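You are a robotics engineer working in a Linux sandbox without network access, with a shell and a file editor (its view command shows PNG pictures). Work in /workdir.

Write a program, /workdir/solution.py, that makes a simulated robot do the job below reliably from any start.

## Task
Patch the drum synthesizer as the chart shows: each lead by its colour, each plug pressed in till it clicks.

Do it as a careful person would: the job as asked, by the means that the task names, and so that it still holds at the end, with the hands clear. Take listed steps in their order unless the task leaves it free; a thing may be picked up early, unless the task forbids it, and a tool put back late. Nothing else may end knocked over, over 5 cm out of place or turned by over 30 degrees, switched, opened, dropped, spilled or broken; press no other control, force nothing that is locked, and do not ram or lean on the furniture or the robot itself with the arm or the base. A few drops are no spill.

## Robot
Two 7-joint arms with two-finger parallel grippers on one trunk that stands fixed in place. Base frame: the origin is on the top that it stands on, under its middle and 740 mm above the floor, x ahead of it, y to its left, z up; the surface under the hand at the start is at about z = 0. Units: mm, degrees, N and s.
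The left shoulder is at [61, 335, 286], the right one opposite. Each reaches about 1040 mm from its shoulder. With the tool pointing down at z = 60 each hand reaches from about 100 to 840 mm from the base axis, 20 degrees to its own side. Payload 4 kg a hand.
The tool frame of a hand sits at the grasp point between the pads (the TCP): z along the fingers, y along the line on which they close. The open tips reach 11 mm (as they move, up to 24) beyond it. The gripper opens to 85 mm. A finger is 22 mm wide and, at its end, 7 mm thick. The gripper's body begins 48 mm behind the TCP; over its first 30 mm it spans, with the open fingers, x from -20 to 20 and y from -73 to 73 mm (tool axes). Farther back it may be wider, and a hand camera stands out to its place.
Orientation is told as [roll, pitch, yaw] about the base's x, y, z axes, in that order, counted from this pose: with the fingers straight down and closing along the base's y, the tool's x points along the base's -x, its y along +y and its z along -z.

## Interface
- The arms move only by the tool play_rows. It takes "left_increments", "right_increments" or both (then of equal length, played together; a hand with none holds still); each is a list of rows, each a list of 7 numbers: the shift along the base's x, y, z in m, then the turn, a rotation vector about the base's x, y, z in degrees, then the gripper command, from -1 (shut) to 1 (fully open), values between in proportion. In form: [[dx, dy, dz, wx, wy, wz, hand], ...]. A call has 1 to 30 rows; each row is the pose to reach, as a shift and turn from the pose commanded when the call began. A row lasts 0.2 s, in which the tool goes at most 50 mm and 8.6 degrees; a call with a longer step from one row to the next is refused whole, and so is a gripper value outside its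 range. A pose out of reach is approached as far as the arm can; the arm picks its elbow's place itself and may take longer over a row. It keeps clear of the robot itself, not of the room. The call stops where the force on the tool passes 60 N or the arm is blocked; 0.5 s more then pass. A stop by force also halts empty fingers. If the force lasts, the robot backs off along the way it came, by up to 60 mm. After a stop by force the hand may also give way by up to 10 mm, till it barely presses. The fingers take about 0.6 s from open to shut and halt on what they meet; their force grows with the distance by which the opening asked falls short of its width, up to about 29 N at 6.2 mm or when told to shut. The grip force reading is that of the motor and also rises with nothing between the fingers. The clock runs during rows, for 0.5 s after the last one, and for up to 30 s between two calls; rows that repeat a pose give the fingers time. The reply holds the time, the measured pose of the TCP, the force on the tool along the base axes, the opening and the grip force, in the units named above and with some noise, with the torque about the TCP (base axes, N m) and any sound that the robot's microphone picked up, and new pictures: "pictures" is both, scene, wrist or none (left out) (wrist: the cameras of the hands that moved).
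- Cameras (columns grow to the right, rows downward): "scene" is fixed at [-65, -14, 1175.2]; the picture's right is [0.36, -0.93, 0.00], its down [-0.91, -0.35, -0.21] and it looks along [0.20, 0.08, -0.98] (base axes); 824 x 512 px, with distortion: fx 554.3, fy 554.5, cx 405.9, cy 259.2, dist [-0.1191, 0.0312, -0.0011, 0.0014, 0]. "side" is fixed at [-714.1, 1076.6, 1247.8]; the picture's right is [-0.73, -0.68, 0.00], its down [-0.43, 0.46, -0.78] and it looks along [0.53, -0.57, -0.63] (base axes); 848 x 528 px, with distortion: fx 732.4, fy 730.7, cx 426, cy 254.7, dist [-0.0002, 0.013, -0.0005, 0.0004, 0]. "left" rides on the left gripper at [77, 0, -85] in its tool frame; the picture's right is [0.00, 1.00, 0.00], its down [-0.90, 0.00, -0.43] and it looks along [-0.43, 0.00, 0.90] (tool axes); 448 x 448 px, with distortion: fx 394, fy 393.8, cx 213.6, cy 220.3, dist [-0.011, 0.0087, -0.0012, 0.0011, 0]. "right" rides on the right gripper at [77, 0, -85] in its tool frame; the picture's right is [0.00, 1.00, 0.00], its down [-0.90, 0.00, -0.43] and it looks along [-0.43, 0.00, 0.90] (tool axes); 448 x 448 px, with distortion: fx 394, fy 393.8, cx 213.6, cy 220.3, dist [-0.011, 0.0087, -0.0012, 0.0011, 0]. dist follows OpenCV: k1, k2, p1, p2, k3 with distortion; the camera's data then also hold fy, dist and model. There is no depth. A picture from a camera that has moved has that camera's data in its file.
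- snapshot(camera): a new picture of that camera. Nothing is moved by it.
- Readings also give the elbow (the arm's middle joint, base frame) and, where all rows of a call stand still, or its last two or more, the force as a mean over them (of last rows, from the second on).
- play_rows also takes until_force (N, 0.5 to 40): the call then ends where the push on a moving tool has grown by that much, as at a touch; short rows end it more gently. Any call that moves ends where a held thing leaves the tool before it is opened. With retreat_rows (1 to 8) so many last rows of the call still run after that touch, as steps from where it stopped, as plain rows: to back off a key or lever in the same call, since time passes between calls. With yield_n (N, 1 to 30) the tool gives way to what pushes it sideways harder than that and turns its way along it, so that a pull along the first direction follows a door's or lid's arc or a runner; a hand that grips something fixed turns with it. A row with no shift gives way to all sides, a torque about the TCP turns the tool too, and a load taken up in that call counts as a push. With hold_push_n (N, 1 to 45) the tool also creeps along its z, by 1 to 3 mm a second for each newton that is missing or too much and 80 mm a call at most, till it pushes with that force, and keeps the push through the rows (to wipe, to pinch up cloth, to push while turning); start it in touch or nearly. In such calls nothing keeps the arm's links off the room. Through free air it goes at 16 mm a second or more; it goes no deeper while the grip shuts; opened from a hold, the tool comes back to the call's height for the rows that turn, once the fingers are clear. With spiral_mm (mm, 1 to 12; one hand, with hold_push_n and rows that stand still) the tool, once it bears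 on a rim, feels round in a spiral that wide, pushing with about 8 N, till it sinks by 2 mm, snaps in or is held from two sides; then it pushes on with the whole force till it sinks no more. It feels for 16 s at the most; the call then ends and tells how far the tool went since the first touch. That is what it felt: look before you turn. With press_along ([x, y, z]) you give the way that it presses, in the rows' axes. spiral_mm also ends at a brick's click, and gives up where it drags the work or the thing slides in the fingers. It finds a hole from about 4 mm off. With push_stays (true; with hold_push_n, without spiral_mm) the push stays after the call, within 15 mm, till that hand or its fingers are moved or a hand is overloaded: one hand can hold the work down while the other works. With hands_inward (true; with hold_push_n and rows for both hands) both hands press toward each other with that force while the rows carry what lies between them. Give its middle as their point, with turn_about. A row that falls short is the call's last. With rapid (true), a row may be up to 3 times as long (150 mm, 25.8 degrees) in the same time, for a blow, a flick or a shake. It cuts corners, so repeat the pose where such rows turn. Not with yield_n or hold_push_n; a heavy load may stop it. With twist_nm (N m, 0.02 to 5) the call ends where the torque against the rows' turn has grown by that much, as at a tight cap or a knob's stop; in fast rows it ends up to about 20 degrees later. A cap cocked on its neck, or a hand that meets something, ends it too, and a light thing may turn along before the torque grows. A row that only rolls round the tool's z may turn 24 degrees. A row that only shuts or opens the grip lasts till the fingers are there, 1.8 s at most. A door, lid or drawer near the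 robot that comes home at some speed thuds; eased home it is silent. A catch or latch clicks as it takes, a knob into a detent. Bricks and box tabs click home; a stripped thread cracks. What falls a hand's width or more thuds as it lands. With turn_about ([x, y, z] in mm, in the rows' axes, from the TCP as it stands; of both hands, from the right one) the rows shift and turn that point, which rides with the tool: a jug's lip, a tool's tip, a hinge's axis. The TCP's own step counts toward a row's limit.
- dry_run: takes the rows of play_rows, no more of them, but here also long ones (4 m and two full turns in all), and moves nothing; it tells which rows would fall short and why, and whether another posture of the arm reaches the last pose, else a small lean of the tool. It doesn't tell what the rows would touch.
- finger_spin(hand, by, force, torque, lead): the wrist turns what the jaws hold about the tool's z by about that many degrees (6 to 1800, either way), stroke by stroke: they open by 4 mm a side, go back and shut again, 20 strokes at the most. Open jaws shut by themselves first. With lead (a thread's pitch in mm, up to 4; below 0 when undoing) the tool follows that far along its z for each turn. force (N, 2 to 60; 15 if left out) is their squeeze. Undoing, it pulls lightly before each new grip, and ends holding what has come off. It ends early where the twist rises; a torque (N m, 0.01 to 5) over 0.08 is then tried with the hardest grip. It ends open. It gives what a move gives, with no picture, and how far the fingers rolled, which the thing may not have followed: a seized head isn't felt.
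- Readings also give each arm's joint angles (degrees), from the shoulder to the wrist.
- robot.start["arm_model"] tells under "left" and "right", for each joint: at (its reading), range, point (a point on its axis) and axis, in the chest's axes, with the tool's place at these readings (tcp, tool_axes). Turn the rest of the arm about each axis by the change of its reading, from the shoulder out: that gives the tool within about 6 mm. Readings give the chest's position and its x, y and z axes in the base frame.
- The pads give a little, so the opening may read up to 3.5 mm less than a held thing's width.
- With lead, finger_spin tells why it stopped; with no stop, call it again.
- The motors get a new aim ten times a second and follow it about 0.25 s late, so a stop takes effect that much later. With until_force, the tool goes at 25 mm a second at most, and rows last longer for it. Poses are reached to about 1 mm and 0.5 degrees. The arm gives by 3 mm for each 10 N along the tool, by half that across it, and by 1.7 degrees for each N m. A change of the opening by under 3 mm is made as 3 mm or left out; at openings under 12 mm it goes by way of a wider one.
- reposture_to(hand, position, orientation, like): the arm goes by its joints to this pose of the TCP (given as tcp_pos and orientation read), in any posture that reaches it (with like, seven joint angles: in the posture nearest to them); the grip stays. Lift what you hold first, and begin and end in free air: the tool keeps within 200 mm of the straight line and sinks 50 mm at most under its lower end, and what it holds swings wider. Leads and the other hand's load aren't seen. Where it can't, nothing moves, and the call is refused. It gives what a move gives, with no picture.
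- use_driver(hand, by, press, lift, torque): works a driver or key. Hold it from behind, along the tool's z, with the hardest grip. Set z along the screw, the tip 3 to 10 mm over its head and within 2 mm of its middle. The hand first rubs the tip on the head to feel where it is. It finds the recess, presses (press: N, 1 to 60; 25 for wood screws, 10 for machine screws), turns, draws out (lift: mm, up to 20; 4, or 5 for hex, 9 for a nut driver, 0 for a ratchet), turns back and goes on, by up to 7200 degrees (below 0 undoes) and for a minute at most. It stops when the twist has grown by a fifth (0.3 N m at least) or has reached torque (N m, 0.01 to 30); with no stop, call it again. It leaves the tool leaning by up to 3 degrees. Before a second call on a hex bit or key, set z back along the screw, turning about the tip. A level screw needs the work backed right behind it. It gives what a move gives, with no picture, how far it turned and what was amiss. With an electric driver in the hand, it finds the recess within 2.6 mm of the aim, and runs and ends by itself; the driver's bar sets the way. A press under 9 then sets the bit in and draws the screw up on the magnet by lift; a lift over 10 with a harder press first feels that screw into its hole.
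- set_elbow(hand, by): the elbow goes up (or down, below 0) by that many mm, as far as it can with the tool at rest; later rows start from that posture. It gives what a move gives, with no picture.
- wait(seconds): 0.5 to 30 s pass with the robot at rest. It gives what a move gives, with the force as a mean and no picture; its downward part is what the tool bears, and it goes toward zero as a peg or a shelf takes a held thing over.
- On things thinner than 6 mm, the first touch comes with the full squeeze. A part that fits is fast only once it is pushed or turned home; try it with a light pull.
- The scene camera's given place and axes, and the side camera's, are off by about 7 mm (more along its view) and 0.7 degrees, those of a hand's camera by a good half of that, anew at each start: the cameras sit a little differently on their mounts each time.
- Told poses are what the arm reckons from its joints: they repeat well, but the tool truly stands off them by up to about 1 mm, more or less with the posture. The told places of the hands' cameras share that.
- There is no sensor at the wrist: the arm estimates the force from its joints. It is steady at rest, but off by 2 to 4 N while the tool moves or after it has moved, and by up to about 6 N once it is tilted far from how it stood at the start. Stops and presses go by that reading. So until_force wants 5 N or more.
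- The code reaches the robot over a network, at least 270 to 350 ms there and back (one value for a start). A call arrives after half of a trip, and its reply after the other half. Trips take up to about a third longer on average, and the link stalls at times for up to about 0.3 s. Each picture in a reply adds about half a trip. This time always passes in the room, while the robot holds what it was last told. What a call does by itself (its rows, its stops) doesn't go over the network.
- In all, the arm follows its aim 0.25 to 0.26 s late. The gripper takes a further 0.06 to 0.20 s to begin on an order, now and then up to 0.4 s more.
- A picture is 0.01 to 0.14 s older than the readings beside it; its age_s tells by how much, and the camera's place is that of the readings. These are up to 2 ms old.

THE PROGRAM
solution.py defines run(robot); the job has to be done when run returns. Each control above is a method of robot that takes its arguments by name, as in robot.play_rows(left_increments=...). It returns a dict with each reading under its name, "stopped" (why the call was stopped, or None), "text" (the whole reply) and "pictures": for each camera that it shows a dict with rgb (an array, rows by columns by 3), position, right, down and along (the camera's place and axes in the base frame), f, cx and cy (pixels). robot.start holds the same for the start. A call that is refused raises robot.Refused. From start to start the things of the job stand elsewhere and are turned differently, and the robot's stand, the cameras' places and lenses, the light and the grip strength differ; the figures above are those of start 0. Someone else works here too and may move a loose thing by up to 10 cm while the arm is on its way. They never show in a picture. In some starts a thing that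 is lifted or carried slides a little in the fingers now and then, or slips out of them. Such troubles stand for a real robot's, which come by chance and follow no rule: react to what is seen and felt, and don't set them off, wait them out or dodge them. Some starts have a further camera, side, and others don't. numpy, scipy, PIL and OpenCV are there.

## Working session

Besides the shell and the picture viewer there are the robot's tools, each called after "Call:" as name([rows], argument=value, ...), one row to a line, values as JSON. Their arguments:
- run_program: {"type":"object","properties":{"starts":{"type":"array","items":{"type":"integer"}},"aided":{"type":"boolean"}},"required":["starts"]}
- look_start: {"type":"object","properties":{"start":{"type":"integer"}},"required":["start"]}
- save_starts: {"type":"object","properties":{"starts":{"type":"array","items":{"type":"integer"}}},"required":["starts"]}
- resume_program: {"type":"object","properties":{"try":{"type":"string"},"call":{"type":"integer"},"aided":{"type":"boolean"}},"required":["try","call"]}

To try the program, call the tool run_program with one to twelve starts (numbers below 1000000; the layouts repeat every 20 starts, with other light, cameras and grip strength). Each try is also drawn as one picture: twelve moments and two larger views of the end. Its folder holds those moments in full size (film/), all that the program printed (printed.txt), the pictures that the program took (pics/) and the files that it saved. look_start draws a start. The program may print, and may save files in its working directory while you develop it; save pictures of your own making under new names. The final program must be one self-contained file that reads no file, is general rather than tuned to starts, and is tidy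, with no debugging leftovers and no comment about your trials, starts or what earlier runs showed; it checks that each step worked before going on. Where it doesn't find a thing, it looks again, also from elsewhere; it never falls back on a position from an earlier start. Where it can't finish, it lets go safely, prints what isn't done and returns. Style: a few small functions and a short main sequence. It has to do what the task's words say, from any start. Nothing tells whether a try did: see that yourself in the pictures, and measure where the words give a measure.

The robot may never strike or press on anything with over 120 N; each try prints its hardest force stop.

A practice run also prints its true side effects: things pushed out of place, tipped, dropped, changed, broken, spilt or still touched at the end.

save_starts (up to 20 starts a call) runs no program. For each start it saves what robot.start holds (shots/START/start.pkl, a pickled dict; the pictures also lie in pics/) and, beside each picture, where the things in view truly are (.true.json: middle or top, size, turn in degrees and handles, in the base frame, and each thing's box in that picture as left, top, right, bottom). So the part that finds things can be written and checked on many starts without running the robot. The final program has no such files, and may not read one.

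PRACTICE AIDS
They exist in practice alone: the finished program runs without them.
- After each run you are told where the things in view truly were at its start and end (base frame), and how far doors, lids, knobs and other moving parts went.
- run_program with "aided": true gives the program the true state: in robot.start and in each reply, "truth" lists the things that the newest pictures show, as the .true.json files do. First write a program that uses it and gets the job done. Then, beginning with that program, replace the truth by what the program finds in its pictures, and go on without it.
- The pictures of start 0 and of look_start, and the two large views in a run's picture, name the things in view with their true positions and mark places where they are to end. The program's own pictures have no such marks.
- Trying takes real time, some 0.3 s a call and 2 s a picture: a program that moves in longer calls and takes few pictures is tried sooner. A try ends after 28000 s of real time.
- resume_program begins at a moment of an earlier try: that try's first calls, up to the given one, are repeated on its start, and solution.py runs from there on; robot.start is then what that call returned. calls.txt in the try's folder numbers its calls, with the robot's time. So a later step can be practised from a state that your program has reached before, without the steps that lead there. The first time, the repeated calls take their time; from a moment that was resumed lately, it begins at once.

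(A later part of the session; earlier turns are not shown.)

```bash
cd /workdir && ls && wc -l src/*.py && cat dev/build.sh && cat dev/hook.py && cat dev/sum.sh
```

```text
__pycache__
dev
pics
runs
shots
solution.py
src
src_013
src_014
src_017
start0
w
   65 src/a_geo.py
  173 src/b_arm.py
   73 src/c_synth.py
   81 src/d_plug.py
   36 src/e_chart.py
  448 src/f_skill.py
   90 src/g_main.py
  966 total
#!/bin/bash
# usage: build.sh [final | extra files]
cd /workdir
if [ "$1" = final ]; then cat src/*.py > solution.py; else cat src/*.py "$@" dev/log.py > solution.py; fi
python3 -m py_compile solution.py

_PLAN = {(187, 196): {1: 'silent', 9: 'silent'}, (185, 63): {5: 'light', 3: 'light', 7: 'light', 10: 'silent'}, (204, 33): {8: (4.5, 0), 2: (0, 4.5), 6: (-5, 5), 0: (-4.5, 0)}}
_aim, _press, _mode = aim, press, [None]
def aim(bench, jack):
    hole = _aim(bench, jack); _mode[0] = None
    p0 = bench.panel.jacks[5][:2]
    for key, todo in _PLAN.items():
        if np.abs(p0 - key).max() < 4 and jack in todo:
            _mode[0] = todo.pop(jack); log('FORCED', jack, _mode[0])
            if isinstance(_mode[0], tuple): hole = hole + [*_mode[0], 0]
    return hole
def press(arm, hole, spiral):
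    mode, _mode[0] = _mode[0], None
    if mode == 'light':
        arm.move(*above(hole, 4), pace=4); arm.play(-14 * Z, ramp(8), until_force=8); return False
    return _press(arm, hole, spiral) and mode != 'silent'
#!/bin/bash
# sum.sh runprefix [pattern]
for d in $(ls -d /workdir/runs/$1_start* | sort -t t -k4 -n); do echo "== ${d##*/} seats $(grep -c -E '^(SPIRAL|PUSH).*snap' $d/log.txt) push $(grep -c ^PUSH $d/log.txt) $(grep ^CHECK $d/log.txt | tr -d ' ' | tr '\n' ' ') $(tail -1 $d/printed.txt | cut -c1-60)"
awk -v pat="${2:-^(TROUBLE|REFUSED|FORCED|STUCK|PUSH.*None)}" '/^[0-9]+ t/{n=$1} $0~pat{print "  ",n,$0}' $d/log.txt | sed 's/next_step //; s/TROUBLE //; s/, /,/g' | cut -c1-150; done
```

```bash
cd /workdir && cat src/f_skill.py src/g_main.py
```

```text
# ---------------------------------------------------------------- looking round

PARK = {"left": (np.array([380, 480, 380]), downward(heading(-30))),
        "right": (np.array([540, -380, 450]), downward(X))}
TABLE_VIEWS = [("left", (290, -170, 300), -90, 25), ("left", (340, 430, 330), 0, 0),
               ("right", (450, -100, 350), 0, 10), ("left", (430, 220, 380), 0, 10),
               ("right", (250, 80, 330), 0, 0), ("right", (400, -420, 330), 0, 0)]


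class Bench:
    """The two arms, the panel as last seen, {filled jack: whether its plug clicked}, and the grasps that missed."""

    def __init__(self, robot):
        readings = dict(robot.start)
        self.left, self.right = Arm(robot, "left", readings), Arm(robot, "right", readings)
        self.panel, self.plugged, self.missed = None, {}, []


def ramp(rows):
    return [*np.linspace(1 / rows, 1, rows), 1]


def park(arm):
    """Draw an empty hand back and up, and take it out of the other's way."""
    p, R = PARK[arm.hand]
    if np.linalg.norm(arm.p - p) > 10:
        if arm.opening == 0:
            arm.grip(24)
        if arm.p[2] < 280 or arm.R[2, 2] > -0.5:
            arm.play(-100 * arm.R[:, 2], ramp(5))
        if arm.p[2] < 280:
            arm.play((300 - arm.p[2]) * Z, ramp(7))
        arm.travel(p, R)


def look_from(bench, hand, p, side, lean):
    arm, other = (bench.left, bench.right) if hand == "left" else (bench.right, bench.left)
    park(other)
    if arm.p[2] < 280 or arm.R[2, 2] > -0.5:
        park(arm)
    arm.travel(np.array(p, float), downward(heading(side), lean))
    if arm.opening < 85:
        arm.grip(85)
    return arm.look()


def wake(arm):
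    """Take the arm from its first pose to its parking place, calibrating its camera on the way."""
    views = [arm.look()]
    arm.play((400 - arm.p[2]) * Z, ramp(6))
    views.append(arm.look())
    arm.travel(*PARK[arm.hand])
    calibrate(arm, views + [arm.look()])


def find_chart(bench):
    for x, y in ((460, 250), (460, 340), (440, 160), (460, 430), (380, 250), (520, 280)):
        patch = read_chart(look_from(bench, "left", (x, y, 460), -150, 0))
        if patch:
            return patch
    raise Trouble("the chart could not be read")


def note_panel(bench, view, least=3):
    """Keep where the view shows the synthesizer, if enough empty jacks bear it out."""
    panel, seen = fit_panel(view, find_stripes(view, view.tcp - 70 * X))
    if bench.panel: log('PANEL', len(seen), panel.centre - bench.panel.centre, panel.yaw - bench.panel.yaw)
    if len(seen) >= least:
        bench.panel = panel
    return len(seen) >= least


def find_panel(bench, least):
    places = ((310, 80, 330), (330, 170, 330), (330, -30, 330), (400, 80, 380))
    if not any(note_panel(bench, look_from(bench, "right", p, 0, 0), least) for p in places):
        raise Trouble("the synthesizer was not found")


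def lying_plugs(bench, view, colour, near, reach, least):
    """Plugs of the colour that lie on the table, in plain sight, or on the panel between its wooden cheeks."""
    panel = bench.panel
    low, high = (find_plugs(view, colour, np.r_[near[:2], floor + PLUG_RADIUS], reach, least=least)
                 for floor in (0, PANEL_Z - 2))
    return ([plug for plug in low if panel.gap(np.linspace(plug[0], view.origin, 100)).min() > 0]
            + [plug for plug in high if panel.gap(plug[0]) < 8 and abs((plug[0] - panel.centre) @ panel.R[:, 1]) < 155])


# ---------------------------------------------------------------- picking up

PIN_GRIP = np.array([13, 0, 17])        # the front of the plug's body in the left tool's frame
HAND = np.array([[0, 0, 10, 8], [0, 0, -20, 26], [0, 0, -60, 42], [0, 0, -110, 45], [70, 0, -100, 38],  # spheres:
                 [-40, 0, -85, 25], [0, 0, -170, 45], [0, 0, -240, 45], [0, 0, -310, 55]])            # x, y, z, radius


def clearance(bench, p, R):
    """The least gap between a hand and the table, the synthesizer, its plugs and the robot's posts."""
    middles = p + HAND[:, :3] @ R.T
    posts = [(arm.chain.point[1], radius, low) for arm in (bench.left, bench.right)
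             for radius, low in ((50, 0), (85, 260))] + [(np.array([10, 0, 900]), 50, 0)]
    posts += [(bench.panel.jacks[jack] + 50 * Z, 6, 0) for jack in bench.plugged]
    gaps = [middles[:, 2], bench.panel.gap(middles)]
    for top, radius, low in posts:
        gaps.append(np.linalg.norm(middles - np.clip(middles, [*top[:2], low], top), axis=1) - radius)
    return (np.min(gaps, 0) - HAND[:, 3]).min()


class Grasp(NamedTuple):
    """A way to take a lying plug: how far ahead of its middle, the camera's side, and the hand's three slants."""
    middle: np.ndarray
    pin: np.ndarray
    ahead: float
    side: int
    lean: float
    roll: float
    twist: float

    @property
    def fit_to_offer(self):
        return (self.ahead, self.side, self.lean) == (26, -1, 0)

    @property
    def opening(self):
        return (14 if self.ahead > 20 else 20) + abs(self.twist) / 3.5

    def pose(self, back=0, up=0):
        R = turn(Z, self.twist) @ turn(self.pin, self.roll) @ downward(self.side * self.pin, self.lean)
        p = self.middle + self.ahead * self.pin + 7.5 * np.clip(self.lean / 20, -1, 1) * R[:, 0]
        return p - (19 + back) * R[:, 2] + (up + max(0, abs(self.roll) / 4 - 0.5)) * Z, R

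    def crowding(self, view):
        """The share of the fingers' landing place that other plugs and cords take up."""
        p, R = self.pose(-19)
        spots = p + grid(0, 1, 0.1) * [11, self.opening / 2 + 8, 0] @ R.T
        along = np.clip((spots - self.middle) @ self.pin, -2 * BODY, BODY / 2 - 4)
        apart = np.linalg.norm(spots - self.middle - along[..., None] * self.pin, axis=2) > 10
        return (apart & (np.ptp(view.sample(spots), axis=2) > 60)).mean()


def plan_grasp(bench, view, plugs):
    """The easiest free grasp: one fit to offer if that can be done, else one by which to move the plug."""
    styles = [*product([26], (1, -1), [0], (0, -8, 8), (0, -15, 15)),
              *product([22], [1], (15, 30), (0, -8, 8), [0]), *product([22], [-1], (-15, -30), (0, -8, 8), [0]),
              *product((0, 10, -22), (1, -1), (0, 15, -15, 30, -30, 42), (0, -10, 10), (0, -30, 30))]

    def cost(grasp):
        misses = sum(np.linalg.norm(grasp.middle - old.middle) < 8 and grasp.ahead == old.ahead for old in bench.missed)
        slant = abs(grasp.lean) + 2 * abs(grasp.roll) + abs(grasp.twist)
        return slant + 600 * grasp.crowding(view) + 70 * misses + (0 if grasp.fit_to_offer else 60 + abs(grasp.ahead))

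    for grasp in sorted((Grasp(*plug, *style) for plug in plugs for style in styles), key=cost):
        poses = (grasp.pose(), grasp.pose(45), grasp.pose(45, 130))
        if all(clearance(bench, *pose) > 0 and bench.left.chain.posture(*pose) is not None for pose in poses):
            return grasp
    return None


def find_lead(bench, colour):
    """A grasp for a plug that two pictures show at the same place, as they do only for one that lies there."""
    for least, (hand, *pose) in product((0.7, 0.5), TABLE_VIEWS):
        arm, view = getattr(bench, hand), look_from(bench, hand, *pose)
        middle = view.on_plane([224, 190], 0 * Z)[0]
        plugs = lying_plugs(bench, view, colour, middle, 330, least)
        if plugs:
            arm.move(arm.p + 50 * np.sign((plugs[0][0] - arm.p) @ arm.R[:, 1]) * arm.R[:, 1])
            again = lying_plugs(bench, arm.look(), colour, middle, 330, least)
            plugs = [plug for plug in plugs if any(np.linalg.norm(plug[0] - other[0]) < 3.5 for other in again)]
            grasp = plan_grasp(bench, view, plugs)
            if grasp:
                return grasp
    raise Trouble("no plug of the lead was found within reach")


def pick_up(bench, colour):
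    """Take a plug of the lead by its pin in the left hand, or else move it to where that can be done."""
    arm, grasp = bench.left, find_lead(bench, colour)
    log('GRASP', *grasp)
    park(bench.right)
    arm.opening = grasp.opening
    arm.travel(*grasp.pose(45, 130))
    arm.move(*grasp.pose(45))
    seen = [plug for plug in lying_plugs(bench, arm.look(), colour, grasp.middle, 12, 0.5) if plug[1] @ grasp.pin > 0.9]
    if seen:
        grasp = Grasp(*min(seen, key=lambda plug: np.linalg.norm(plug[0] - grasp.middle)), *grasp[2:])
        arm.move(*grasp.pose(15), pace=15)
        arm.play(grasp.pose()[0] - arm.p, ramp(5), until_force=10)
        if arm.p[2] < grasp.pose()[0][2] + 4.5:
            arm.grip(0)
        arm.play(-45 * arm.R[:, 2], ramp(4))
    if not arm.holds:
        bench.missed.append(grasp)
        raise Trouble("the grasp missed the plug" if seen else "the plug has moved")
    if not grasp.fit_to_offer or arm.width > 5:
        put_down(arm, (335, 440) if arm.p[1] > 150 else (360, -170))


def put_down(arm, spot):
    """Lay what the hand holds on the table."""
    try:
        arm.move(np.r_[arm.p[:2], max(arm.p[2], 140)])
        arm.move(np.r_[spot[:2], 140], downward(arm.R[:, 0]))
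    finally:
        arm.play((38 - arm.p[2]) * Z, ramp(10), until_force=10)
        arm.grip(26)


# ---------------------------------------------------------------- turning a plug upright

GRIP_LEAN, PIN_TIP = 12, np.array([4.4, 0, 44.8])      # the plug's slant and tip in the right tool's frame
OFFER = turn(Y, -30) @ -Z               # where the pin points as it is handed over
FACE = np.cross(OFFER, Y)               # the side from which the right hand comes
OFFERING = tool_axes(-Y, -OFFER)
HANGING = np.array([372, -70, 215])     # about where the lower plug of a hanging lead is


def offer_pose(front):
    return front - OFFERING @ PIN_GRIP, OFFERING


def body_grip(front, pin):
    R = tool_axes(pin - np.tan(np.radians(GRIP_LEAN)) * FACE, FACE)
    return front + PIN * pin - R @ PIN_TIP, R


def lift_lead(bench):
    """Lift the lead clear with the left hand and offer the plug."""
    left = bench.left
    park(bench.right)
    if left.R[2, 2] < -0.5:
        left.move(np.r_[left.p[:2], max(left.p[2], 200)])
        high = np.array([390, np.clip(left.p[1], -150, 400), 390])
        left.move(high)
        if left.R[:, 0] @ Y > -0.7:
            left.travel(high, downward(-Y))
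    else:
        left.move(np.r_[max(left.p[0], 350), left.p[1], 390])
    left.move(*offer_pose(np.array([395, -40, 400])))
    bench.right.move(np.array([490, -180, 480]), downward(X, 18))


def hand_over(bench, colour):
    """The right hand takes the offered plug by its body, and the left hand lets go of the pin."""
    left, right = bench.left, bench.right
    front = left.p + left.R @ PIN_GRIP
    p, R = body_grip(front, OFFER)
    right.opening = 32
    right.move(np.r_[right.p[:2], max(right.p[2], p[2] + 70)])
    for aside in (0, -22, 12):
        right.move(p - 45 * R[:, 2] + 75 * FACE + aside * Y, R)
        seen = find_plugs(right.look(), colour, front - BODY / 2 * OFFER, 22, FACE, OFFER, 50, least=0.5)
        if seen:
            break
    else:
        raise Trouble("the offered plug was not seen")
    middle, pin = seen[0]
    log('OFFER', aside, middle + BODY / 2 * pin - front, pin - OFFER)
    p, R = body_grip(middle + BODY / 2 * pin, unit(pin + OFFER))
    right.move(p - 25 * R[:, 2] + 30 * FACE, R)
    right.move(p, R, pace=12)
    right.grip(0)
    if not 10 < right.width < 14:
        right.grip(32)
        right.move(p - 25 * R[:, 2] + 30 * FACE)
        raise Trouble("the right hand missed the plug's body")
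    left.grip(24)
    left.move(left.p + 45 * Y)
    left.move(left.p + 70 * Y)


def hang_lead(bench, spin):
    """Let the lead hang from the right hand, turned by spin, with the left hand level beside it."""
    left, right = bench.left, bench.right
    left.opening, level = 50, left.R[2, 2] > -0.5
    if level:
        left.move(np.r_[left.p[0], max(left.p[1], right.p[1] + 130), left.p[2]])
    right.move(np.r_[right.p[:2], max(right.p[2], 400)])
    right.move(HANGING + turn(Z, spin) @ [38, 30, 300], downward(heading(spin), 18))
    if not level:
        left.travel(np.array([390, 300, 390]), downward(-Y))
        left.move(*offer_pose(np.array([395, 150, 350])))
    left.move(np.r_[max(left.p[0], 370), left.p[1:]])


def catch_other_end(bench, colour):
    """Take the pin of the hanging plug with the left hand."""
    left, right, level = bench.left, bench.right, tool_axes(-Y, Z)
    middle, grip = HANGING, PIN_GRIP + [BODY / 2, 0, -5]
    for opening, side, back, reach in ((50, 30, 140, 80), (34, 18, 55, 25)):
        left.opening, seen = opening, []
        for aside in (side, -side):
            left.move(middle - level @ grip + [aside, back, 0], level)
            seen.append(find_hanging_plug(left.look(), colour, middle, reach))
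        middle, pin = np.mean(seen, 0)
    log('HANG', middle, 100 * pin, seen[0][0] - seen[1][0])
    R = tool_axes(-Y, -pin)
    left.move(middle - R @ grip + 40 * Y, R)
    left.move(middle - R @ grip, pace=12)
    left.grip(0)
    if not 2 < left.width < 5:
        left.grip(34)
        left.move(left.p + 50 * Y)
        raise Trouble("the left hand missed the hanging pin")
    move_together({left: (HANGING + 110 * Z, level), right: (HANGING + [10, -120, 175], downward(X, -GRIP_LEAN))})


# ---------------------------------------------------------------- plugging in

def above(jack, height):
    """The right hand's pose with the pin's tip that high over a jack; at the end of its reach it turns."""
    wrist = jack + 73 * X - RIGHT_SHOULDER
    R = downward(heading(-np.clip(0.8 * (np.hypot(*wrist[:2]) - 670), 0, 50)), -GRIP_LEAN)
    return jack + height * Z - R @ PIN_TIP, R


def beside(jack, height, aside=120):
    """The left hand's pose as it holds the other end of the lead near a jack."""
    return offer_pose(np.array([max(jack[0] + 100, 300), jack[1] + aside, jack[2] + height]))


def bring_over(bench, jack):
    """Carry the lead in both hands to over the jack."""
    left, right = bench.left, bench.right
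    move_together({left: beside(bench.panel.jacks[jack], 280), right: above(bench.panel.jacks[jack] + 70 * X, 250)})
    note_panel(bench, right.look())
    for upper, lower in ((270, 230), (150, 110)):
        move_together({left: beside(bench.panel.jacks[jack], upper), right: above(bench.panel.jacks[jack], lower)})


def offer_second(bench, seated):
    """Bring the free end of a half plugged lead to where the right hand reaches it."""
    jack = bench.panel.jacks[seated]
    if jack[1] > 80:
        bench.right.move(*above(np.r_[jack[0] + 50, 100, jack[2]], 230))
        bench.left.move(*beside(jack, 150, 200 - jack[1]))


def carry_second(bench, jacks):
    """Carry the free end of a half plugged lead to between its two jacks."""
    park(bench.left)
    bench.right.move(*above(bench.panel.jacks[jacks].mean(0) + 40 * X, 125))
    note_panel(bench, bench.right.look())


def aim(bench, jack):
    """Hover over the jack, and tell where its hole is."""
    right = bench.right
    right.move(*above(bench.panel.jacks[jack], 90))
    for aside in ([0, 0, 0], [15, -30, 25]):
        right.move(*above(bench.panel.jacks[jack] + aside, 45))
        panel, seen = fit_panel(right.look(), bench.panel, (5, 5), 0)
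        if seen:
            log('AIM', jack, aside, len(seen), panel.jacks[jack] - bench.panel.jacks[jack])
            right.move(*above(panel.jacks[jack], 45))
            return panel.jacks[jack]
    right.play(50 * Z, ramp(4))
    raise Trouble("the jacks are not where they were")


def tip_height(arm, hole):
    return (arm.p + arm.R @ PIN_TIP - hole)[2]


def press(arm, hole, spiral):
    """Feel the pin into the hole and press it home; whether it clicked."""
    arm.move(*above(hole, 4), pace=4)
    heard = arm.play(fractions=[1] * 10, hold_push_n=25, press_along=[0, 0, -1], spiral_mm=spiral)
    log('SPIRAL', arm.p + arm.R @ PIN_TIP - hole, heard)
    if heard != "snap" and tip_height(arm, hole) < -5:
        heard = arm.play(-26 * Z, ramp(14), until_force=38)
        log('PUSH', arm.p + arm.R @ PIN_TIP - hole, heard)
    return heard == "snap"


def grip_standing(arm, hole, depth):
    """Shut the open hand on a plug that stands that deep in its jack."""
    arm.move(*above(hole, -depth), pace=8)
    arm.grip(0)
    if not 10 < arm.width < 14:
        arm.grip(26)
        raise Trouble("the right hand missed the standing plug")


def pull_hard(bench, jack, hole, depth):
    """Pull a plug out of its jack with the right hand, while the left holds the synthesizer down."""
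    left, right, panel = bench.left, bench.right, bench.panel
    spot = panel.centre + panel.R @ [45, min(JACKS[jack][1] + 1.5 * PITCH, 150), 12]
    R = downward(panel.R @ heading(65), -35)
    right.grip(22)
    park(left)
    left.grip(0)
    left.travel(spot - 250 * R[:, 2], R)
    left.move(spot - (FINGERTIP + 40) * R[:, 2])
    left.move(spot - FINGERTIP * R[:, 2], pace=12)
    grip_standing(right, hole, depth)
    left.play(fractions=[1] * 12, hold_push_n=40, press_along=[0, 0, -1], push_stays=True)
    right.play(45 * Z, ramp(20))
    left.play(50 * Z, ramp(6))
    if not right.holds:
        raise Trouble("the plug did not come out")
    del bench.plugged[jack]
    park(left)


def clear_jack(bench, jack, hole):
    """Lift a plug that stands short of home, and circle outward with its pin to push a cord from under it."""
    right = bench.right
    right.grip(22)
    grip_standing(right, hole, 11)
    height = right.p[2]
    right.play(15 * Z, ramp(8))
    if right.p[2] < height + 12.8:          # the arm sags: the synthesizer hangs on the plug
        log('STUCK')
        right.play(-15 * Z, ramp(8))
        bench.plugged[jack] = False
        pull_hard(bench, jack, hole, 11)
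    right.move(*above(hole, 1), pace=8)
    right.trace([min(26 * s + 3, 20) * heading(720 * s) - np.clip(8 * s - 3, 0, 1.5) * Z for s in ramp(28)])
    right.play(5 * Z)


def plug_in(bench, jack, holders):
    """Press the plug into the jack till it clicks, and let go."""
    right, hole = bench.right, aim(bench, jack)
    right.move(*above(hole, 12), pace=10)
    for spiral in (3, 5, 7):
        if not all(arm.holds for arm in holders):
            break
        if press(right, hole, spiral):
            bench.plugged[jack] = True
            right.grip(26)
            right.play(40 * Z + 15 * X, ramp(5))
            right.play(100 * Z + 30 * X, ramp(5))
            return
        if tip_height(right, hole) < -5:
            clear_jack(bench, jack, hole)
    right.play(60 * Z, ramp(8))
    raise Trouble("the plug did not click")


def pull_out(bench, jack):
    """Take the seated plug of a lead whose other end is loose, so as to begin that lead anew."""
    find_panel(bench, 3)
    right, hole = bench.right, bench.panel.jacks[jack]
    right.opening = 26
    right.move(*above(hole + 45 * X, 126))
    right.move(*above(hole + 15 * X, 26), pace=25)
    pull_hard(bench, jack, hole, 14.5)


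# ---------------------------------------------------------------- the job

def next_step(bench, colour, jacks, retry):
    """Do what the lead needs next, going by what the hands hold; a retry does it a little differently."""
    left, right = bench.left, bench.right
    seated = [jack for jack in jacks if jack in bench.plugged]
    jack = max(set(jacks) - set(seated))
    if right.holds and seated:
        carry_second(bench, jacks)
        plug_in(bench, jack, [right])
    elif right.holds and left.holds:
        bring_over(bench, jack)
        plug_in(bench, jack, [left, right])
    elif right.holds:
        hang_lead(bench, (0, 0, 45, -45, 85, -85, 20, -20)[retry])
        catch_other_end(bench, colour)
    elif left.holds and seated:
        offer_second(bench, seated[0])
        hand_over(bench, colour)
    elif left.holds:
        lift_lead(bench)
        hand_over(bench, colour)
    elif seated:
        pull_out(bench, seated[0])
    else:
        pick_up(bench, colour)


def attempt(step, bench, *details):
    """Whether the step went without trouble."""
    try:
        step(bench, *details)
    except (Trouble, bench.left.robot.Refused) as trouble:
        log('TROUBLE', step.__name__, *details[:1], trouble); side(bench)
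        return False
    return True


def let_go(bench):
    """Lay down whatever is held, in front of the synthesizer, and park both hands."""
    if bench.left.holds and bench.right.holds:
        bench.left.grip(24)
    for arm in sorted((bench.left, bench.right), key=lambda arm: arm.holds):
        if arm.holds:
            put_down(arm, bench.panel.centre + bench.panel.R @ [140, -100, 0])
        park(arm)


def patch_lead(bench, colour, jacks):
    retry = 0
    for _ in range(40):
        if all(jack in bench.plugged for jack in jacks):
            return
        retry = 0 if attempt(next_step, bench, colour, jacks, retry) else retry + 1
        if retry == 8:
            break
    attempt(let_go, bench)


def check_patch(bench, patch):
    """Look at the panel, and strike off any plug whose jack shows empty."""
    view = look_from(bench, "right", bench.panel.centre + [90, 0, 280], 0, 0)
    panel, empty = fit_panel(view, bench.panel, (5, 5), 0)
    log('CHECK', sorted(int(j) for j in empty))
    for colour, jacks in patch.items():
        for jack in set(jacks) & set(empty):
            body = panel.jacks[jack] + np.linspace(4 * Z, 22 * Z, 10)[None]
            if view.sample(body, colour_mask(view.rgb, colour)).max() < 0.1:
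                bench.plugged.pop(jack, None)


def run(robot):
    bench = Bench(robot)
    try:
        wake(bench.left)
        wake(bench.right)
        patch = find_chart(bench)
        find_panel(bench, 5)
    except (Trouble, robot.Refused) as trouble:
        print("No lead is patched:", trouble)
        return
    for _ in range(2):
        for colour, jacks in patch.items():
            patch_lead(bench, colour, jacks)
        attempt(check_patch, bench, patch)
        undone = [colour for colour, jacks in patch.items() if not all(map(bench.plugged.get, jacks))]
        if not undone:
            break
    attempt(let_go, bench)
    print("Not patched: " + ", ".join(undone) if undone else "All leads are patched.")
```

```bash
cd /workdir && cat src/a_geo.py src/b_arm.py src/c_synth.py src/d_plug.py src/e_chart.py; cat dev/log.py; dev/build.sh dev/hook.py; ls runs | tail -15
```

```text
"""Patch the drum synthesizer as its chart shows.

The plugs lie flat but go in upright, so each is turned between the hands: the left hand
picks it up by its pin, the right hand takes it by its body and presses it in.
Lengths are in mm and angles in degrees, in the base frame unless said otherwise.
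"""
from itertools import product
from typing import NamedTuple

import cv2
import numpy as np
from scipy import ndimage
from scipy.optimize import least_squares
from scipy.spatial.transform import Rotation

X, Y, Z = np.eye(3)
TOOL_DOWN = np.diag([-1.0, 1.0, -1.0])
RIGHT_SHOULDER = np.array([61, -335, 286])
FINGERTIP = 24.0                                # beyond the TCP, with the fingers nearly shut
PIN, BODY, PLUG_RADIUS = 14.0, 26.0, 6.0
PITCH, ROW_GAP, PANEL_Z = 54.0, 48.0, 50.0
JACKS = np.array([[ROW_GAP * (0.5 - row), PITCH * (2.5 - module), 0]       # IN, OUT, IN, OUT, ...
                  for module in range(6) for row in (0, 1)])


class Trouble(Exception):
    """A step did not work; the message says which."""


# ---------------------------------------------------------------- geometry

def unit(v):
    return np.asarray(v, float) / np.linalg.norm(v)


def turn(axis, angle):
    return Rotation.from_rotvec(angle * np.asarray(axis), degrees=True).as_matrix()


def rotvec(R):
    return Rotation.from_matrix(R).as_rotvec(degrees=True)


def heading(angle):
    return turn(Z, angle) @ X


def tool_axes(z, x):
    z = unit(z)
    x = unit(x - z * np.dot(x, z))
    return np.column_stack([x, np.cross(z, x), z])


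def downward(side, lean=0):
    """Tool axes with the fingers down and the camera toward side; lean tips the fingers that way."""
    R = tool_axes(-Z, side)
    return R @ turn(Y, lean)


def grid(centre, half, step):
    t = np.arange(-half, half + step / 2, step)
    a, b = np.meshgrid(t, t, indexing="ij")
    return np.stack([a, b, 0 * a], -1) + centre


# ---------------------------------------------------------------- arms and their cameras

class View:
    """A picture of a hand's camera, with the pose of the tool and the camera's mount on it."""

    def __init__(self, picture, tcp, R, mount):
        self.picture, self.rgb, self.tcp, self.R = picture, picture["rgb"], tcp, R
        axes = turn(Y, -25.46) @ np.column_stack([Y, -X, Z])
        self.origin = tcp + R @ ([77, 0, -85] + axes @ mount[:3])
        self.axes = R @ axes @ turn(mount[3:], 1)
        self.lens = np.array([[picture["f"], 0, picture["cx"]], [0, picture["fy"], picture["cy"]], [0, 0, 1]])
        self.dist = np.asarray(picture["dist"], float)

    def project(self, points):
        k1, k2, p1, p2, k3 = self.dist
        c = (points - self.origin) @ self.axes
        x, y = (np.clip(c[..., i] / np.maximum(c[..., 2], 1e-3), -1, 1) for i in (0, 1))
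        r = x * x + y * y
        bent = np.stack([x * k + 2 * p1 * x * y + p2 * (r + 2 * x * x),
                         y * k + 2 * p2 * x * y + p1 * (r + 2 * y * y)], -1)
        return bent * np.diag(self.lens)[:2] + self.lens[:2, 2]

    def on_plane(self, pixels, point, normal=Z):
        flat = cv2.undistortPoints(np.reshape(pixels, (-1, 1, 2)).astype(float), self.lens, self.dist)[:, 0]
        rays = np.c_[flat, np.ones(len(flat))] @ self.axes.T
        return self.origin + rays * ((point - self.origin) @ normal / (rays @ normal))[:, None]

    def sample(self, points, image=None):
        """The picture (or an image made of it) at a 2D array of points; zero outside it."""
        pixels = self.project(points).astype(np.float32)
        return cv2.remap(self.rgb if image is None else image, pixels, None, cv2.INTER_LINEAR)


class Chain:
    """Kinematics of one arm."""

    def __init__(self, start, hand):
        model, chest = start["arm_model"][hand], np.array(start["chest position"])
        self.at, self.axis = np.array(model["at"]), np.array([unit(a) for a in model["axis"]])
        self.point, self.tcp = model["point"] + chest, model["tcp"] + chest
        self.R = Rotation.from_matrix(np.transpose(model["tool_axes"])).as_matrix()
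        self.low, self.high = np.transpose(model["range"])
        self.side = np.sign(self.point[0][1])

    def forward(self, q):
        R, shift, points, axes = np.eye(3), np.zeros(3), [], []
        turns = Rotation.from_rotvec(self.axis * (q - self.at)[:, None], degrees=True).as_matrix()
        for axis, point, T in zip(self.axis, self.point, turns):
            points.append(R @ point + shift)
            axes.append(R @ axis)
            shift, R = shift + R @ (point - T @ point), R @ T
        return R @ self.tcp + shift, R @ self.R, np.array(points), np.array(axes)

    def posture(self, p, R):
        """Joint angles for a pose, with the elbow up and out; None if it is out of reach."""
        wrist = p - 310 * R[:, 2] - self.point[1]
        q = np.array([-self.side * np.degrees(np.arctan2(wrist[1], wrist[0])) - 15, 40, -30, 100, 20, 60, 0])
        for i in range(50):
            tcp, now, points, axes = self.forward(q)
            error = np.r_[(p - tcp) / 300, np.radians(rotvec(R @ now.T))]
            J = np.vstack([np.cross(axes, tcp - points).T / 300, axes.T])
            wish = np.zeros(7)
            if i < 40:
                wish[:3] = np.cross(axes[:3], points[3] - points[:3]) @ [0.35, 0.35 * self.side, 1] / 1000
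            step = wish + J.T @ np.linalg.solve(J @ J.T + 1e-3 * np.eye(6), error - J @ wish)
            q = q + np.degrees(step * min(1, 0.4 / np.abs(step).max()))
            q[::2] = (q[::2] + 180) % 360 - 180
            q[1::2] = np.clip(q[1::2], self.low[1::2] + 3, self.high[1::2] - 3)
        return q if np.linalg.norm(error) < 3e-3 and np.abs(q).max() < 168 else None


class Arm:
    """One arm. Both arms share the dict of the newest readings."""

    def __init__(self, robot, hand, readings):
        self.robot, self.hand, self.readings = robot, hand, readings
        self.chain = Chain(robot.start, hand)
        self.opening = self.width
        self.mount = np.zeros(6)

    @property
    def p(self):
        return np.array(self.readings[self.hand + "_tcp_pos"])

    @property
    def R(self):
        angles = self.readings[self.hand + "_orientation"]
        return Rotation.from_euler("xyz", angles, degrees=True).as_matrix() @ TOOL_DOWN

    @property
    def width(self):
        return self.readings[self.hand + "_grip_width"]

    @property
    def holds(self):
        return self.opening == 0 and self.width > 2

    def rows(self, shifts, rotations):
        grip = float(np.clip(self.opening / 42.5 - 1, -1, 1))
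        return {self.hand + "_increments": [[*row, grip] for row in np.c_[shifts / 1000, rotations].tolist()]}

    def trace(self, shifts, **options):
        """Pass through these shifts from the present pose; tells what was heard."""
        shifts = np.array(shifts)
        self.readings.update(self.robot.play_rows(**self.rows(shifts, 0 * shifts), **options))
        return self.readings.pop("heard", None)

    def play(self, shift=np.zeros(3), fractions=(1, 1), **options):
        return self.trace(np.outer(fractions, shift), **options)

    def grip(self, opening):
        self.opening = opening
        self.play(fractions=(1, 1, 1, 1))

    def look(self):
        self.play(pictures="wrist")
        return View(self.readings["pictures"][self.hand], self.p, self.R, self.mount)

    def move(self, p, R=None, pace=35):
        move_together({self: (p, self.R if R is None else R)}, pace)

    def travel(self, p, R):
        """Go to a pose by the joints, ending in a posture that leaves room to work."""
        q = self.chain.posture(np.asarray(p, float), R)
        if q is None:
            raise Trouble(f"the {self.hand} arm cannot reach {np.round(p)}")
        angles = Rotation.from_matrix(R @ TOOL_DOWN).as_euler("xyz", degrees=True)
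        self.readings.update(self.robot.reposture_to(hand=self.hand, position=[*map(float, p)],
                                                     orientation=angles.tolist(), like=q.tolist()))


def move_together(goals, pace=35):
    """Move arms on straight lines to their (position, axes), at about pace mm a row."""
    steps = {arm: (p - arm.p, rotvec(R @ arm.R.T)) for arm, (p, R) in goals.items()}
    count = max(max(np.linalg.norm(shift) / pace, np.linalg.norm(rotation) / 5.5) for shift, rotation in steps.values())
    count = int(np.clip(np.ceil(count), 1, 29))
    u = np.r_[np.arange(1, count + 1) / count, 1]
    eased, rows = u - 0.35 * np.sin(2 * np.pi * u) / (2 * np.pi), {}
    for arm, (shift, rotation) in steps.items():
        rows.update(arm.rows(np.outer(eased, shift), np.outer(eased, rotation)))
    arm.readings.update(arm.robot.play_rows(**rows))
    for arm, (p, R) in goals.items():
        if np.linalg.norm(arm.p - p) > 6 or np.linalg.norm(rotvec(R @ arm.R.T)) > 4:
            raise Trouble(f"the {arm.hand} arm fell short: {arm.readings['stopped']}")


def calibrate(arm, views):
    """Find how the camera sits on the hand, from the outline of the open fingers."""
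    image = np.max([view.rgb.mean(2) for view in views], 0).astype(np.float32)
    y, points, tangents = arm.width / 2, [], []
    for side in (-1, 1):
        for a, b, n in (((6, y, 11), (-6, y, 11), 10), ((-11, y, 4), (-11, y, -14), 10),
                        ((10, y + 4.5, 9.1), (10, y + 1.5, 9.1), 4)):
            line = np.linspace(a, b, n) * [1, side, 1]
            points += list(line)
            tangents += [side * unit(line[1] - line[0])] * n
    points, mount = np.array(points), np.zeros(6)

    def seen(mount, points):
        return View(views[0].picture, np.zeros(3), np.eye(3), mount).project(points)

    for reach in (30, 10, 5):
        along = seen(mount, points + tangents) - seen(mount, points)
        outward = along[:, ::-1] * [-1, 1] / np.linalg.norm(along, axis=1, keepdims=True)
        scan = seen(mount, points)[:, None] + np.arange(-reach, reach, 0.25)[:, None] * outward[:, None]
        profile = cv2.remap(image, scan.astype(np.float32), None, cv2.INTER_LINEAR, borderMode=cv2.BORDER_REPLICATE)
        edges = scan[np.arange(len(scan)), ndimage.gaussian_filter1d(profile, 4, order=1).argmax(1)]
        mount = least_squares(lambda m: np.r_[((seen(m, points) - edges) * outward).sum(1), m / [8, 8, 16, .8, .8, .8]],
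                              mount, loss="soft_l1", f_scale=0.5).x
    arm.mount = mount


# ---------------------------------------------------------------- seeing the synthesizer

class Panel:
    """Where the jacks are: the middle of their grid and its turn."""

    def __init__(self, centre, yaw):
        self.centre, self.yaw, self.R = np.array([centre[0], centre[1], PANEL_Z]), yaw, turn(Z, yaw)
        self.jacks = self.centre + JACKS @ self.R.T

    def gap(self, points):
        """The distance of points from the synthesizer's case."""
        local = (points - self.centre) @ self.R
        return np.linalg.norm(local - np.clip(local, [-54, -173, -PANEL_Z], [98, 173, -2]), axis=-1)


def find_stripes(view, near):
    """A rough Panel, from the light, dark and teal stripes of the modules."""
    points = grid([near[0], near[1], PANEL_Z], 360, 4.0)
    image = view.sample(points, cv2.GaussianBlur(view.rgb, (0, 0), 1.5)).astype(np.float32)
    log, seen = np.log(image + 12), image.sum(2) > 0
    features = np.dstack([log.mean(2), 3 * (log[..., 1] - log[..., 0])])
    features = (features - np.median(features[seen], 0)) * seen[..., None]
    stripes = np.array([[.4, -.2], [-.7, -.2], [.4, -.2], [-.5, 1.5], [.4, -.2], [-.7, -.2]], np.float32)
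    found = []
    for yaw in range(-50, 51, 2):
        u, v, _ = np.moveaxis(grid(0, 200, 4.0) @ turn(Z, yaw), -1, 0)
        module = np.floor(3 - v / PITCH).astype(int)
        pattern = stripes[module % 6] * ((module >= 0) & (module < 6) & (u > -48) & (u < 100))[..., None]
        score = cv2.matchTemplate(features, pattern, cv2.TM_CCORR) / (pattern ** 2).sum()
        found.append((score.max(), yaw, *points[50:-50, 50:-50].reshape(-1, 3)[score.argmax()]))
    _, yaw, *centre = max(found)
    return Panel(centre, yaw)


def find_holes(view, centre, half):
    """Places and strengths of dark discs with a brighter ring all round, at the panel's height."""
    points = grid(centre, half, 0.5)
    seen = cv2.erode(view.sample(points, np.ones(view.rgb.shape[:2], np.uint8)), np.ones((21, 21)))
    log = cv2.GaussianBlur(np.log(view.sample(points, view.rgb.mean(2).astype(np.float32)) + 15), (0, 0), 0.8)
    outer, inner = (np.array([ndimage.shift(log, r * heading(a)[:2], order=1) for a in range(0, 360, 45)])
                    for r in (5.4, 2.2))
    strength = seen * (outer.min(0) - np.maximum(log, inner.mean(0)))
    smooth = cv2.GaussianBlur(outer.mean(0) - inner.mean(0), (0, 0), 1.0)
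    holes = []
    for i, j in np.argwhere((strength > 0.06) & (strength == cv2.dilate(strength, np.ones((11, 11))))):
        patch = (slice(i - 2, i + 3), slice(j - 2, j + 3))
        weight = np.maximum(smooth[patch] - 0.7 * smooth[patch].max(), 1e-6)
        holes.append([*np.average(points[patch].reshape(-1, 3), 0, weight.ravel()), strength[i, j]])
    return np.reshape(holes, (-1, 4))


def fit_panel(view, rough, slack=(30, 6), swing=5):
    """The Panel within slack (along and across the stripes) that most holes agree with, and the jacks seen as holes."""
    holes, best = find_holes(view, rough.centre, 180), (0, [], [])
    for yaw in rough.yaw + np.linspace(-swing, swing, 3 * swing + 1):
        offsets = (holes[None, :, :3] - Panel(rough.centre, yaw).jacks[:, None]) @ rough.R[:, :2]
        likely = 1 - ((offsets / slack) ** 2).sum(2)
        jack, hole = np.nonzero(likely > 0)
        offsets, weights = offsets[jack, hole], likely[jack, hole] * (0.1 + np.minimum(holes[hole, 3], 0.6))
        for vote in np.maximum(0, 1 - ((offsets[:, None] - offsets) ** 2).sum(2) / 9) * weights:
            if vote.sum() > best[0]:
                best = (vote.sum(), jack[vote > 0], hole[vote > 0])
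    _, jack, hole = best
    if not len(jack):
        return rough, []

    def misfit(v):
        return np.append(Panel(v, v[2]).jacks[jack] - holes[hole, :3], (v[2] - rough.yaw) / (swing + 0.1))

    fit = least_squares(misfit, [*rough.centre[:2], rough.yaw], loss="soft_l1", f_scale=0.5).x
    return Panel(fit, fit[2]), list(jack)


# ---------------------------------------------------------------- seeing plugs

HUES = {"yellow": (52, 17), "red": (-1, 15), "blue": (220, 20), "green": (128, 37), "orange": (25, 12)}


def colour_mask(rgb, colour):
    """How much more strongly each pixel has the colour than the ground round it; zero where it has another."""
    hue, saturation, value = cv2.split(cv2.cvtColor(rgb.astype(np.float32) / 255, cv2.COLOR_RGB2HSV))
    hue -= np.interp(value, [0.5, 0.96, 1], [-2, 2.5, 7])        # hues drift with brightness, most where red clips
    middle, spread = HUES[colour]
    off = np.abs((hue - middle + 180) % 360 - 180)
    chroma = saturation * value
    ground = cv2.morphologyEx(cv2.blur(chroma, (5, 5)), cv2.MORPH_OPEN, np.ones((81, 81)))
    return np.maximum(chroma - np.maximum(ground + 0.03, 0.08), 0) * np.clip((spread - off) / 3, 0, 1)


def plug_scores(view, mask, middles, axes, margin):
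    """How well the mask shows the outline of a plug's body at each middle, its pin along each axis."""
    ray = middles - view.origin
    across = np.cross(axes, ray)
    across /= np.linalg.norm(across, axis=1, keepdims=True)
    rim = np.cross(axes, across) * np.where((ray * axes).sum(1, keepdims=True) > 0, 1, -1)
    r, h = PLUG_RADIUS, BODY / 2
    probes = np.array([[[(u, r + m, 0) for u in (-10, -5, 0, 5, 10)],
                        [(u, -r - m, 0) for u in (-10, -5, 0, 5, 10)],
                        [(h + m, v, r - 0.5) for v in (-2, -1, 0, 1, 2)],
                        [(-h - u, 0 if m < 0 else v, -r / 2) for u, v in ((3, 6), (5, -6), (7, 6), (9, -6), (11, 7))]]
                       for m in (-margin, margin)])
    probes = np.vstack([probes.reshape(-1, 3), [(u, 0, 0) for u in (-8, 0, 8)]])
    points = middles[:, None] + probes @ np.stack([axes, across, rim], 1)
    seen = np.vstack([view.sample(part, mask) for part in np.array_split(points, len(points) // 20000 + 1)])
    full = np.maximum(0.75 * seen[:, -3:].mean(1, keepdims=True), 0.08)
    inside, outside = np.moveaxis(np.minimum(seen[:, :-3] / full, 1).reshape(-1, 2, 4, 5).mean(3), 1, 0)
    contrast = inside - outside
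    flank = np.minimum(contrast[:, :2].max(1), contrast[:, :2].min(1) + 0.3)        # one may lie beside another plug
    return (contrast.mean(1) + np.minimum(flank, contrast[:, 2:].min(1))) / 2


def find_plugs(view, colour, near, reach, normal=Z, axis=X, swing=180, least=0.7):
    """(middle of the body, direction of the pin) of plugs in the plane through near, clearest first."""
    mask = colour_mask(view.rgb, colour)
    plane = np.array([axis, np.cross(normal, axis), normal])

    def scored(middles, directions, margin):
        middles, directions = np.repeat(middles, len(directions), 0), np.tile(directions, (len(middles), 1))
        return middles, directions, plug_scores(view, mask, middles, directions, margin)

    def fan(direction, swing, step):
        return np.array([turn(normal, a) @ direction for a in np.arange(-swing, swing + 1, step)])

    spots = near + grid(0, reach, 2.0) @ plane
    strength = cv2.blur(view.sample(spots, mask), (3, 3)).ravel()
    best = np.argsort(-strength)[:min(3000, (strength > 0.06).sum())]
    if not len(best):
        return []
    middles, directions, scores = scored(spots.reshape(-1, 3)[best], fan(axis, swing, 10), 2.0)
    plugs = []
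    for _ in range(6):
        k = scores.argmax()
        if scores[k] < 0.65 * least:
            break
        m, d, s = scored(middles[k] + grid(0, 4, 0.4).reshape(-1, 3) @ plane, fan(directions[k], 12, 1.5), 0.9)
        weights = np.maximum(s - s.max() + 0.06, 0)
        middle, direction = weights @ m / weights.sum(), unit(weights @ d)
        if plug_scores(view, mask, middle[None], direction[None], 2.0)[0] > least:
            plugs.append((middle, direction))
        scores[np.linalg.norm(middles - middles[k], axis=1) < 14] = 0
    return plugs


def find_hanging_plug(view, colour, near, reach):
    """(middle, pin) of a plug that hangs before the camera; its size in the picture tells how far off it is."""
    for depth in (0, -30, 30, 60):
        for middle, pin in find_plugs(view, colour, near + depth * Y, reach, Y, -Z, 70):
            spots = grid(0, 1.5, 0.25).reshape(-1, 3) @ [Z, X, Y] + middle
            spots = np.vstack([spots + farther * unit(middle - view.origin) for farther in range(-42, 43, 3)])
            scores = plug_scores(view, colour_mask(view.rgb, colour), spots, np.tile(pin, (len(spots), 1)), 0.3)
            return np.average(spots, 0, np.maximum(scores - scores.max() + 0.1, 0)), pin
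    raise Trouble("the hanging plug was not seen")


# ---------------------------------------------------------------- reading the chart

def disc(size):
    return cv2.getStructuringElement(cv2.MORPH_ELLIPSE, (size, size))


def find_dots(view):
    """Pixels of the small dark or coloured discs that lie on a lighter ground."""
    darkest = cv2.GaussianBlur(view.rgb.min(2), (0, 0), 0.7)
    ink = 1 - darkest / (cv2.morphologyEx(darkest, cv2.MORPH_CLOSE, disc(25)) + 1.0)
    solid = cv2.morphologyEx(ink.astype(np.float32), cv2.MORPH_OPEN, disc(7))
    _, _, stats, middles = cv2.connectedComponentsWithStats((solid > 0.3).astype(np.uint8))
    return middles[(stats[:, 4] < 350) & (stats[:, 2:4].max(1) < 24)]


def read_chart(view):
    """{colour: its two jacks}, from the chart's two rows of six dots; None if they aren't all clear."""
    dots = find_dots(view)
    flat = view.on_plane(dots, 130 * Z)[:, :2] if len(dots) else dots
    rows = []
    for left, right in np.ndindex(len(dots), len(dots)):
        span = flat[left] - flat[right]
        if 200 < span[1] < 450 and abs(span[0]) < span[1]:
            misses = np.linalg.norm(flat - np.linspace(flat[left], flat[right], 6)[:, None], axis=2)
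            if misses.min(1).max() < 6:
                rows.append(misses.argmin(1))
    masks = {colour: cv2.blur(colour_mask(view.rgb, colour), (5, 5)) for colour in HUES}
    for upper, lower in np.ndindex(len(rows), len(rows)):
        if all(flat[rows[upper], 0] > flat[rows[lower], 0] + 15):
            x, y = np.rint(dots[np.c_[rows[upper], rows[lower]].ravel()]).astype(int).T
            patch = {colour: np.flatnonzero(mask[y, x] > 0.1).tolist() for colour, mask in masks.items()}
            if all(sorted(jack % 2 for jack in jacks) == [0, 1] for jacks in patch.values()):
                return patch
    return None



# ---- practice-only logging wrapper
import pickle as _pk, traceback as _tb, sys as _sys
_LOG = open('log.txt', 'w', buffering=1)
def log(*a):
    print(*[np.round(x, 1).tolist() if isinstance(x, np.ndarray) else round(x, 2) if isinstance(x, float) else x for x in a], file=_LOG)
class _Proxy:
    def __init__(s, r): s._r = r; s.start = r.start; s.Refused = r.Refused; s.n = 0
    def __getattr__(s, name):
        def call(**kw):
            f = _sys._getframe(1); chain = []
            while f and f.f_code.co_name not in ('run', '<module>'):
                chain.append(f.f_code.co_name); f = f.f_back
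            chain = [c for c in chain[::-1] if c not in ('play', 'trace', 'move_together')]
            try: rep = getattr(s._r, name)(**kw)
            except Exception as e:
                log('REFUSED', '/'.join(chain), name, str(e)[:300]); raise
            s.n += 1
            if name == 'dry_run': return rep
            hands = [h for h in ('left', 'right') if h + '_increments' in kw or kw.get('hand') == h]
            known = ('t', 'left', 'right', 'chest', 'truth')
            extra = [l for l in rep['text'].split('\n') if l and not l.startswith(known)]
            log(s.n, 't%.0f' % rep.get('t', -1), '/'.join(chain[-3:]), *['%s p%s F%s w%s q%s' % (h[0], rep[h + '_tcp_pos'], np.round(rep[h + '_contact_force']).astype(int).tolist(), rep[h + '_grip_width'], np.round(rep[h + '_joint angles']).astype(int).tolist()) for h in hands], *extra)
            return rep
        return call
_look = Arm.look
def _logged_look(s):
    v = _look(s); n = s.robot.n
    _pk.dump((v.picture, v.tcp, v.R, s.mount, s.width, s.readings.get('truth')), open('v%03d.pkl' % n, 'wb'))
    cv2.imwrite('v%03d.png' % n, v.rgb[:, :, ::-1]); return v
Arm.look = _logged_look
def side(bench):
    robot = bench.left.robot
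    cam = 'side' if 'side' in robot.start['pictures'] else 'scene'
    cv2.imwrite('s%03d.png' % robot.n, robot.snapshot(camera=cam)['pictures'][cam]['rgb'][:, :, ::-1])
_run = run
def run(robot):
    try: _run(_Proxy(robot))
    except Exception: log(_tb.format_exc()); print('EXC', _tb.format_exc()[-300:])
014_start900
015_start312
016_start312
017_start10008
017_start1002
017_start1312
017_start2003
017_start3004
017_start4005
017_start5006
017_start6007
017_start7009
017_start8
017_start8011
017_start9014
```

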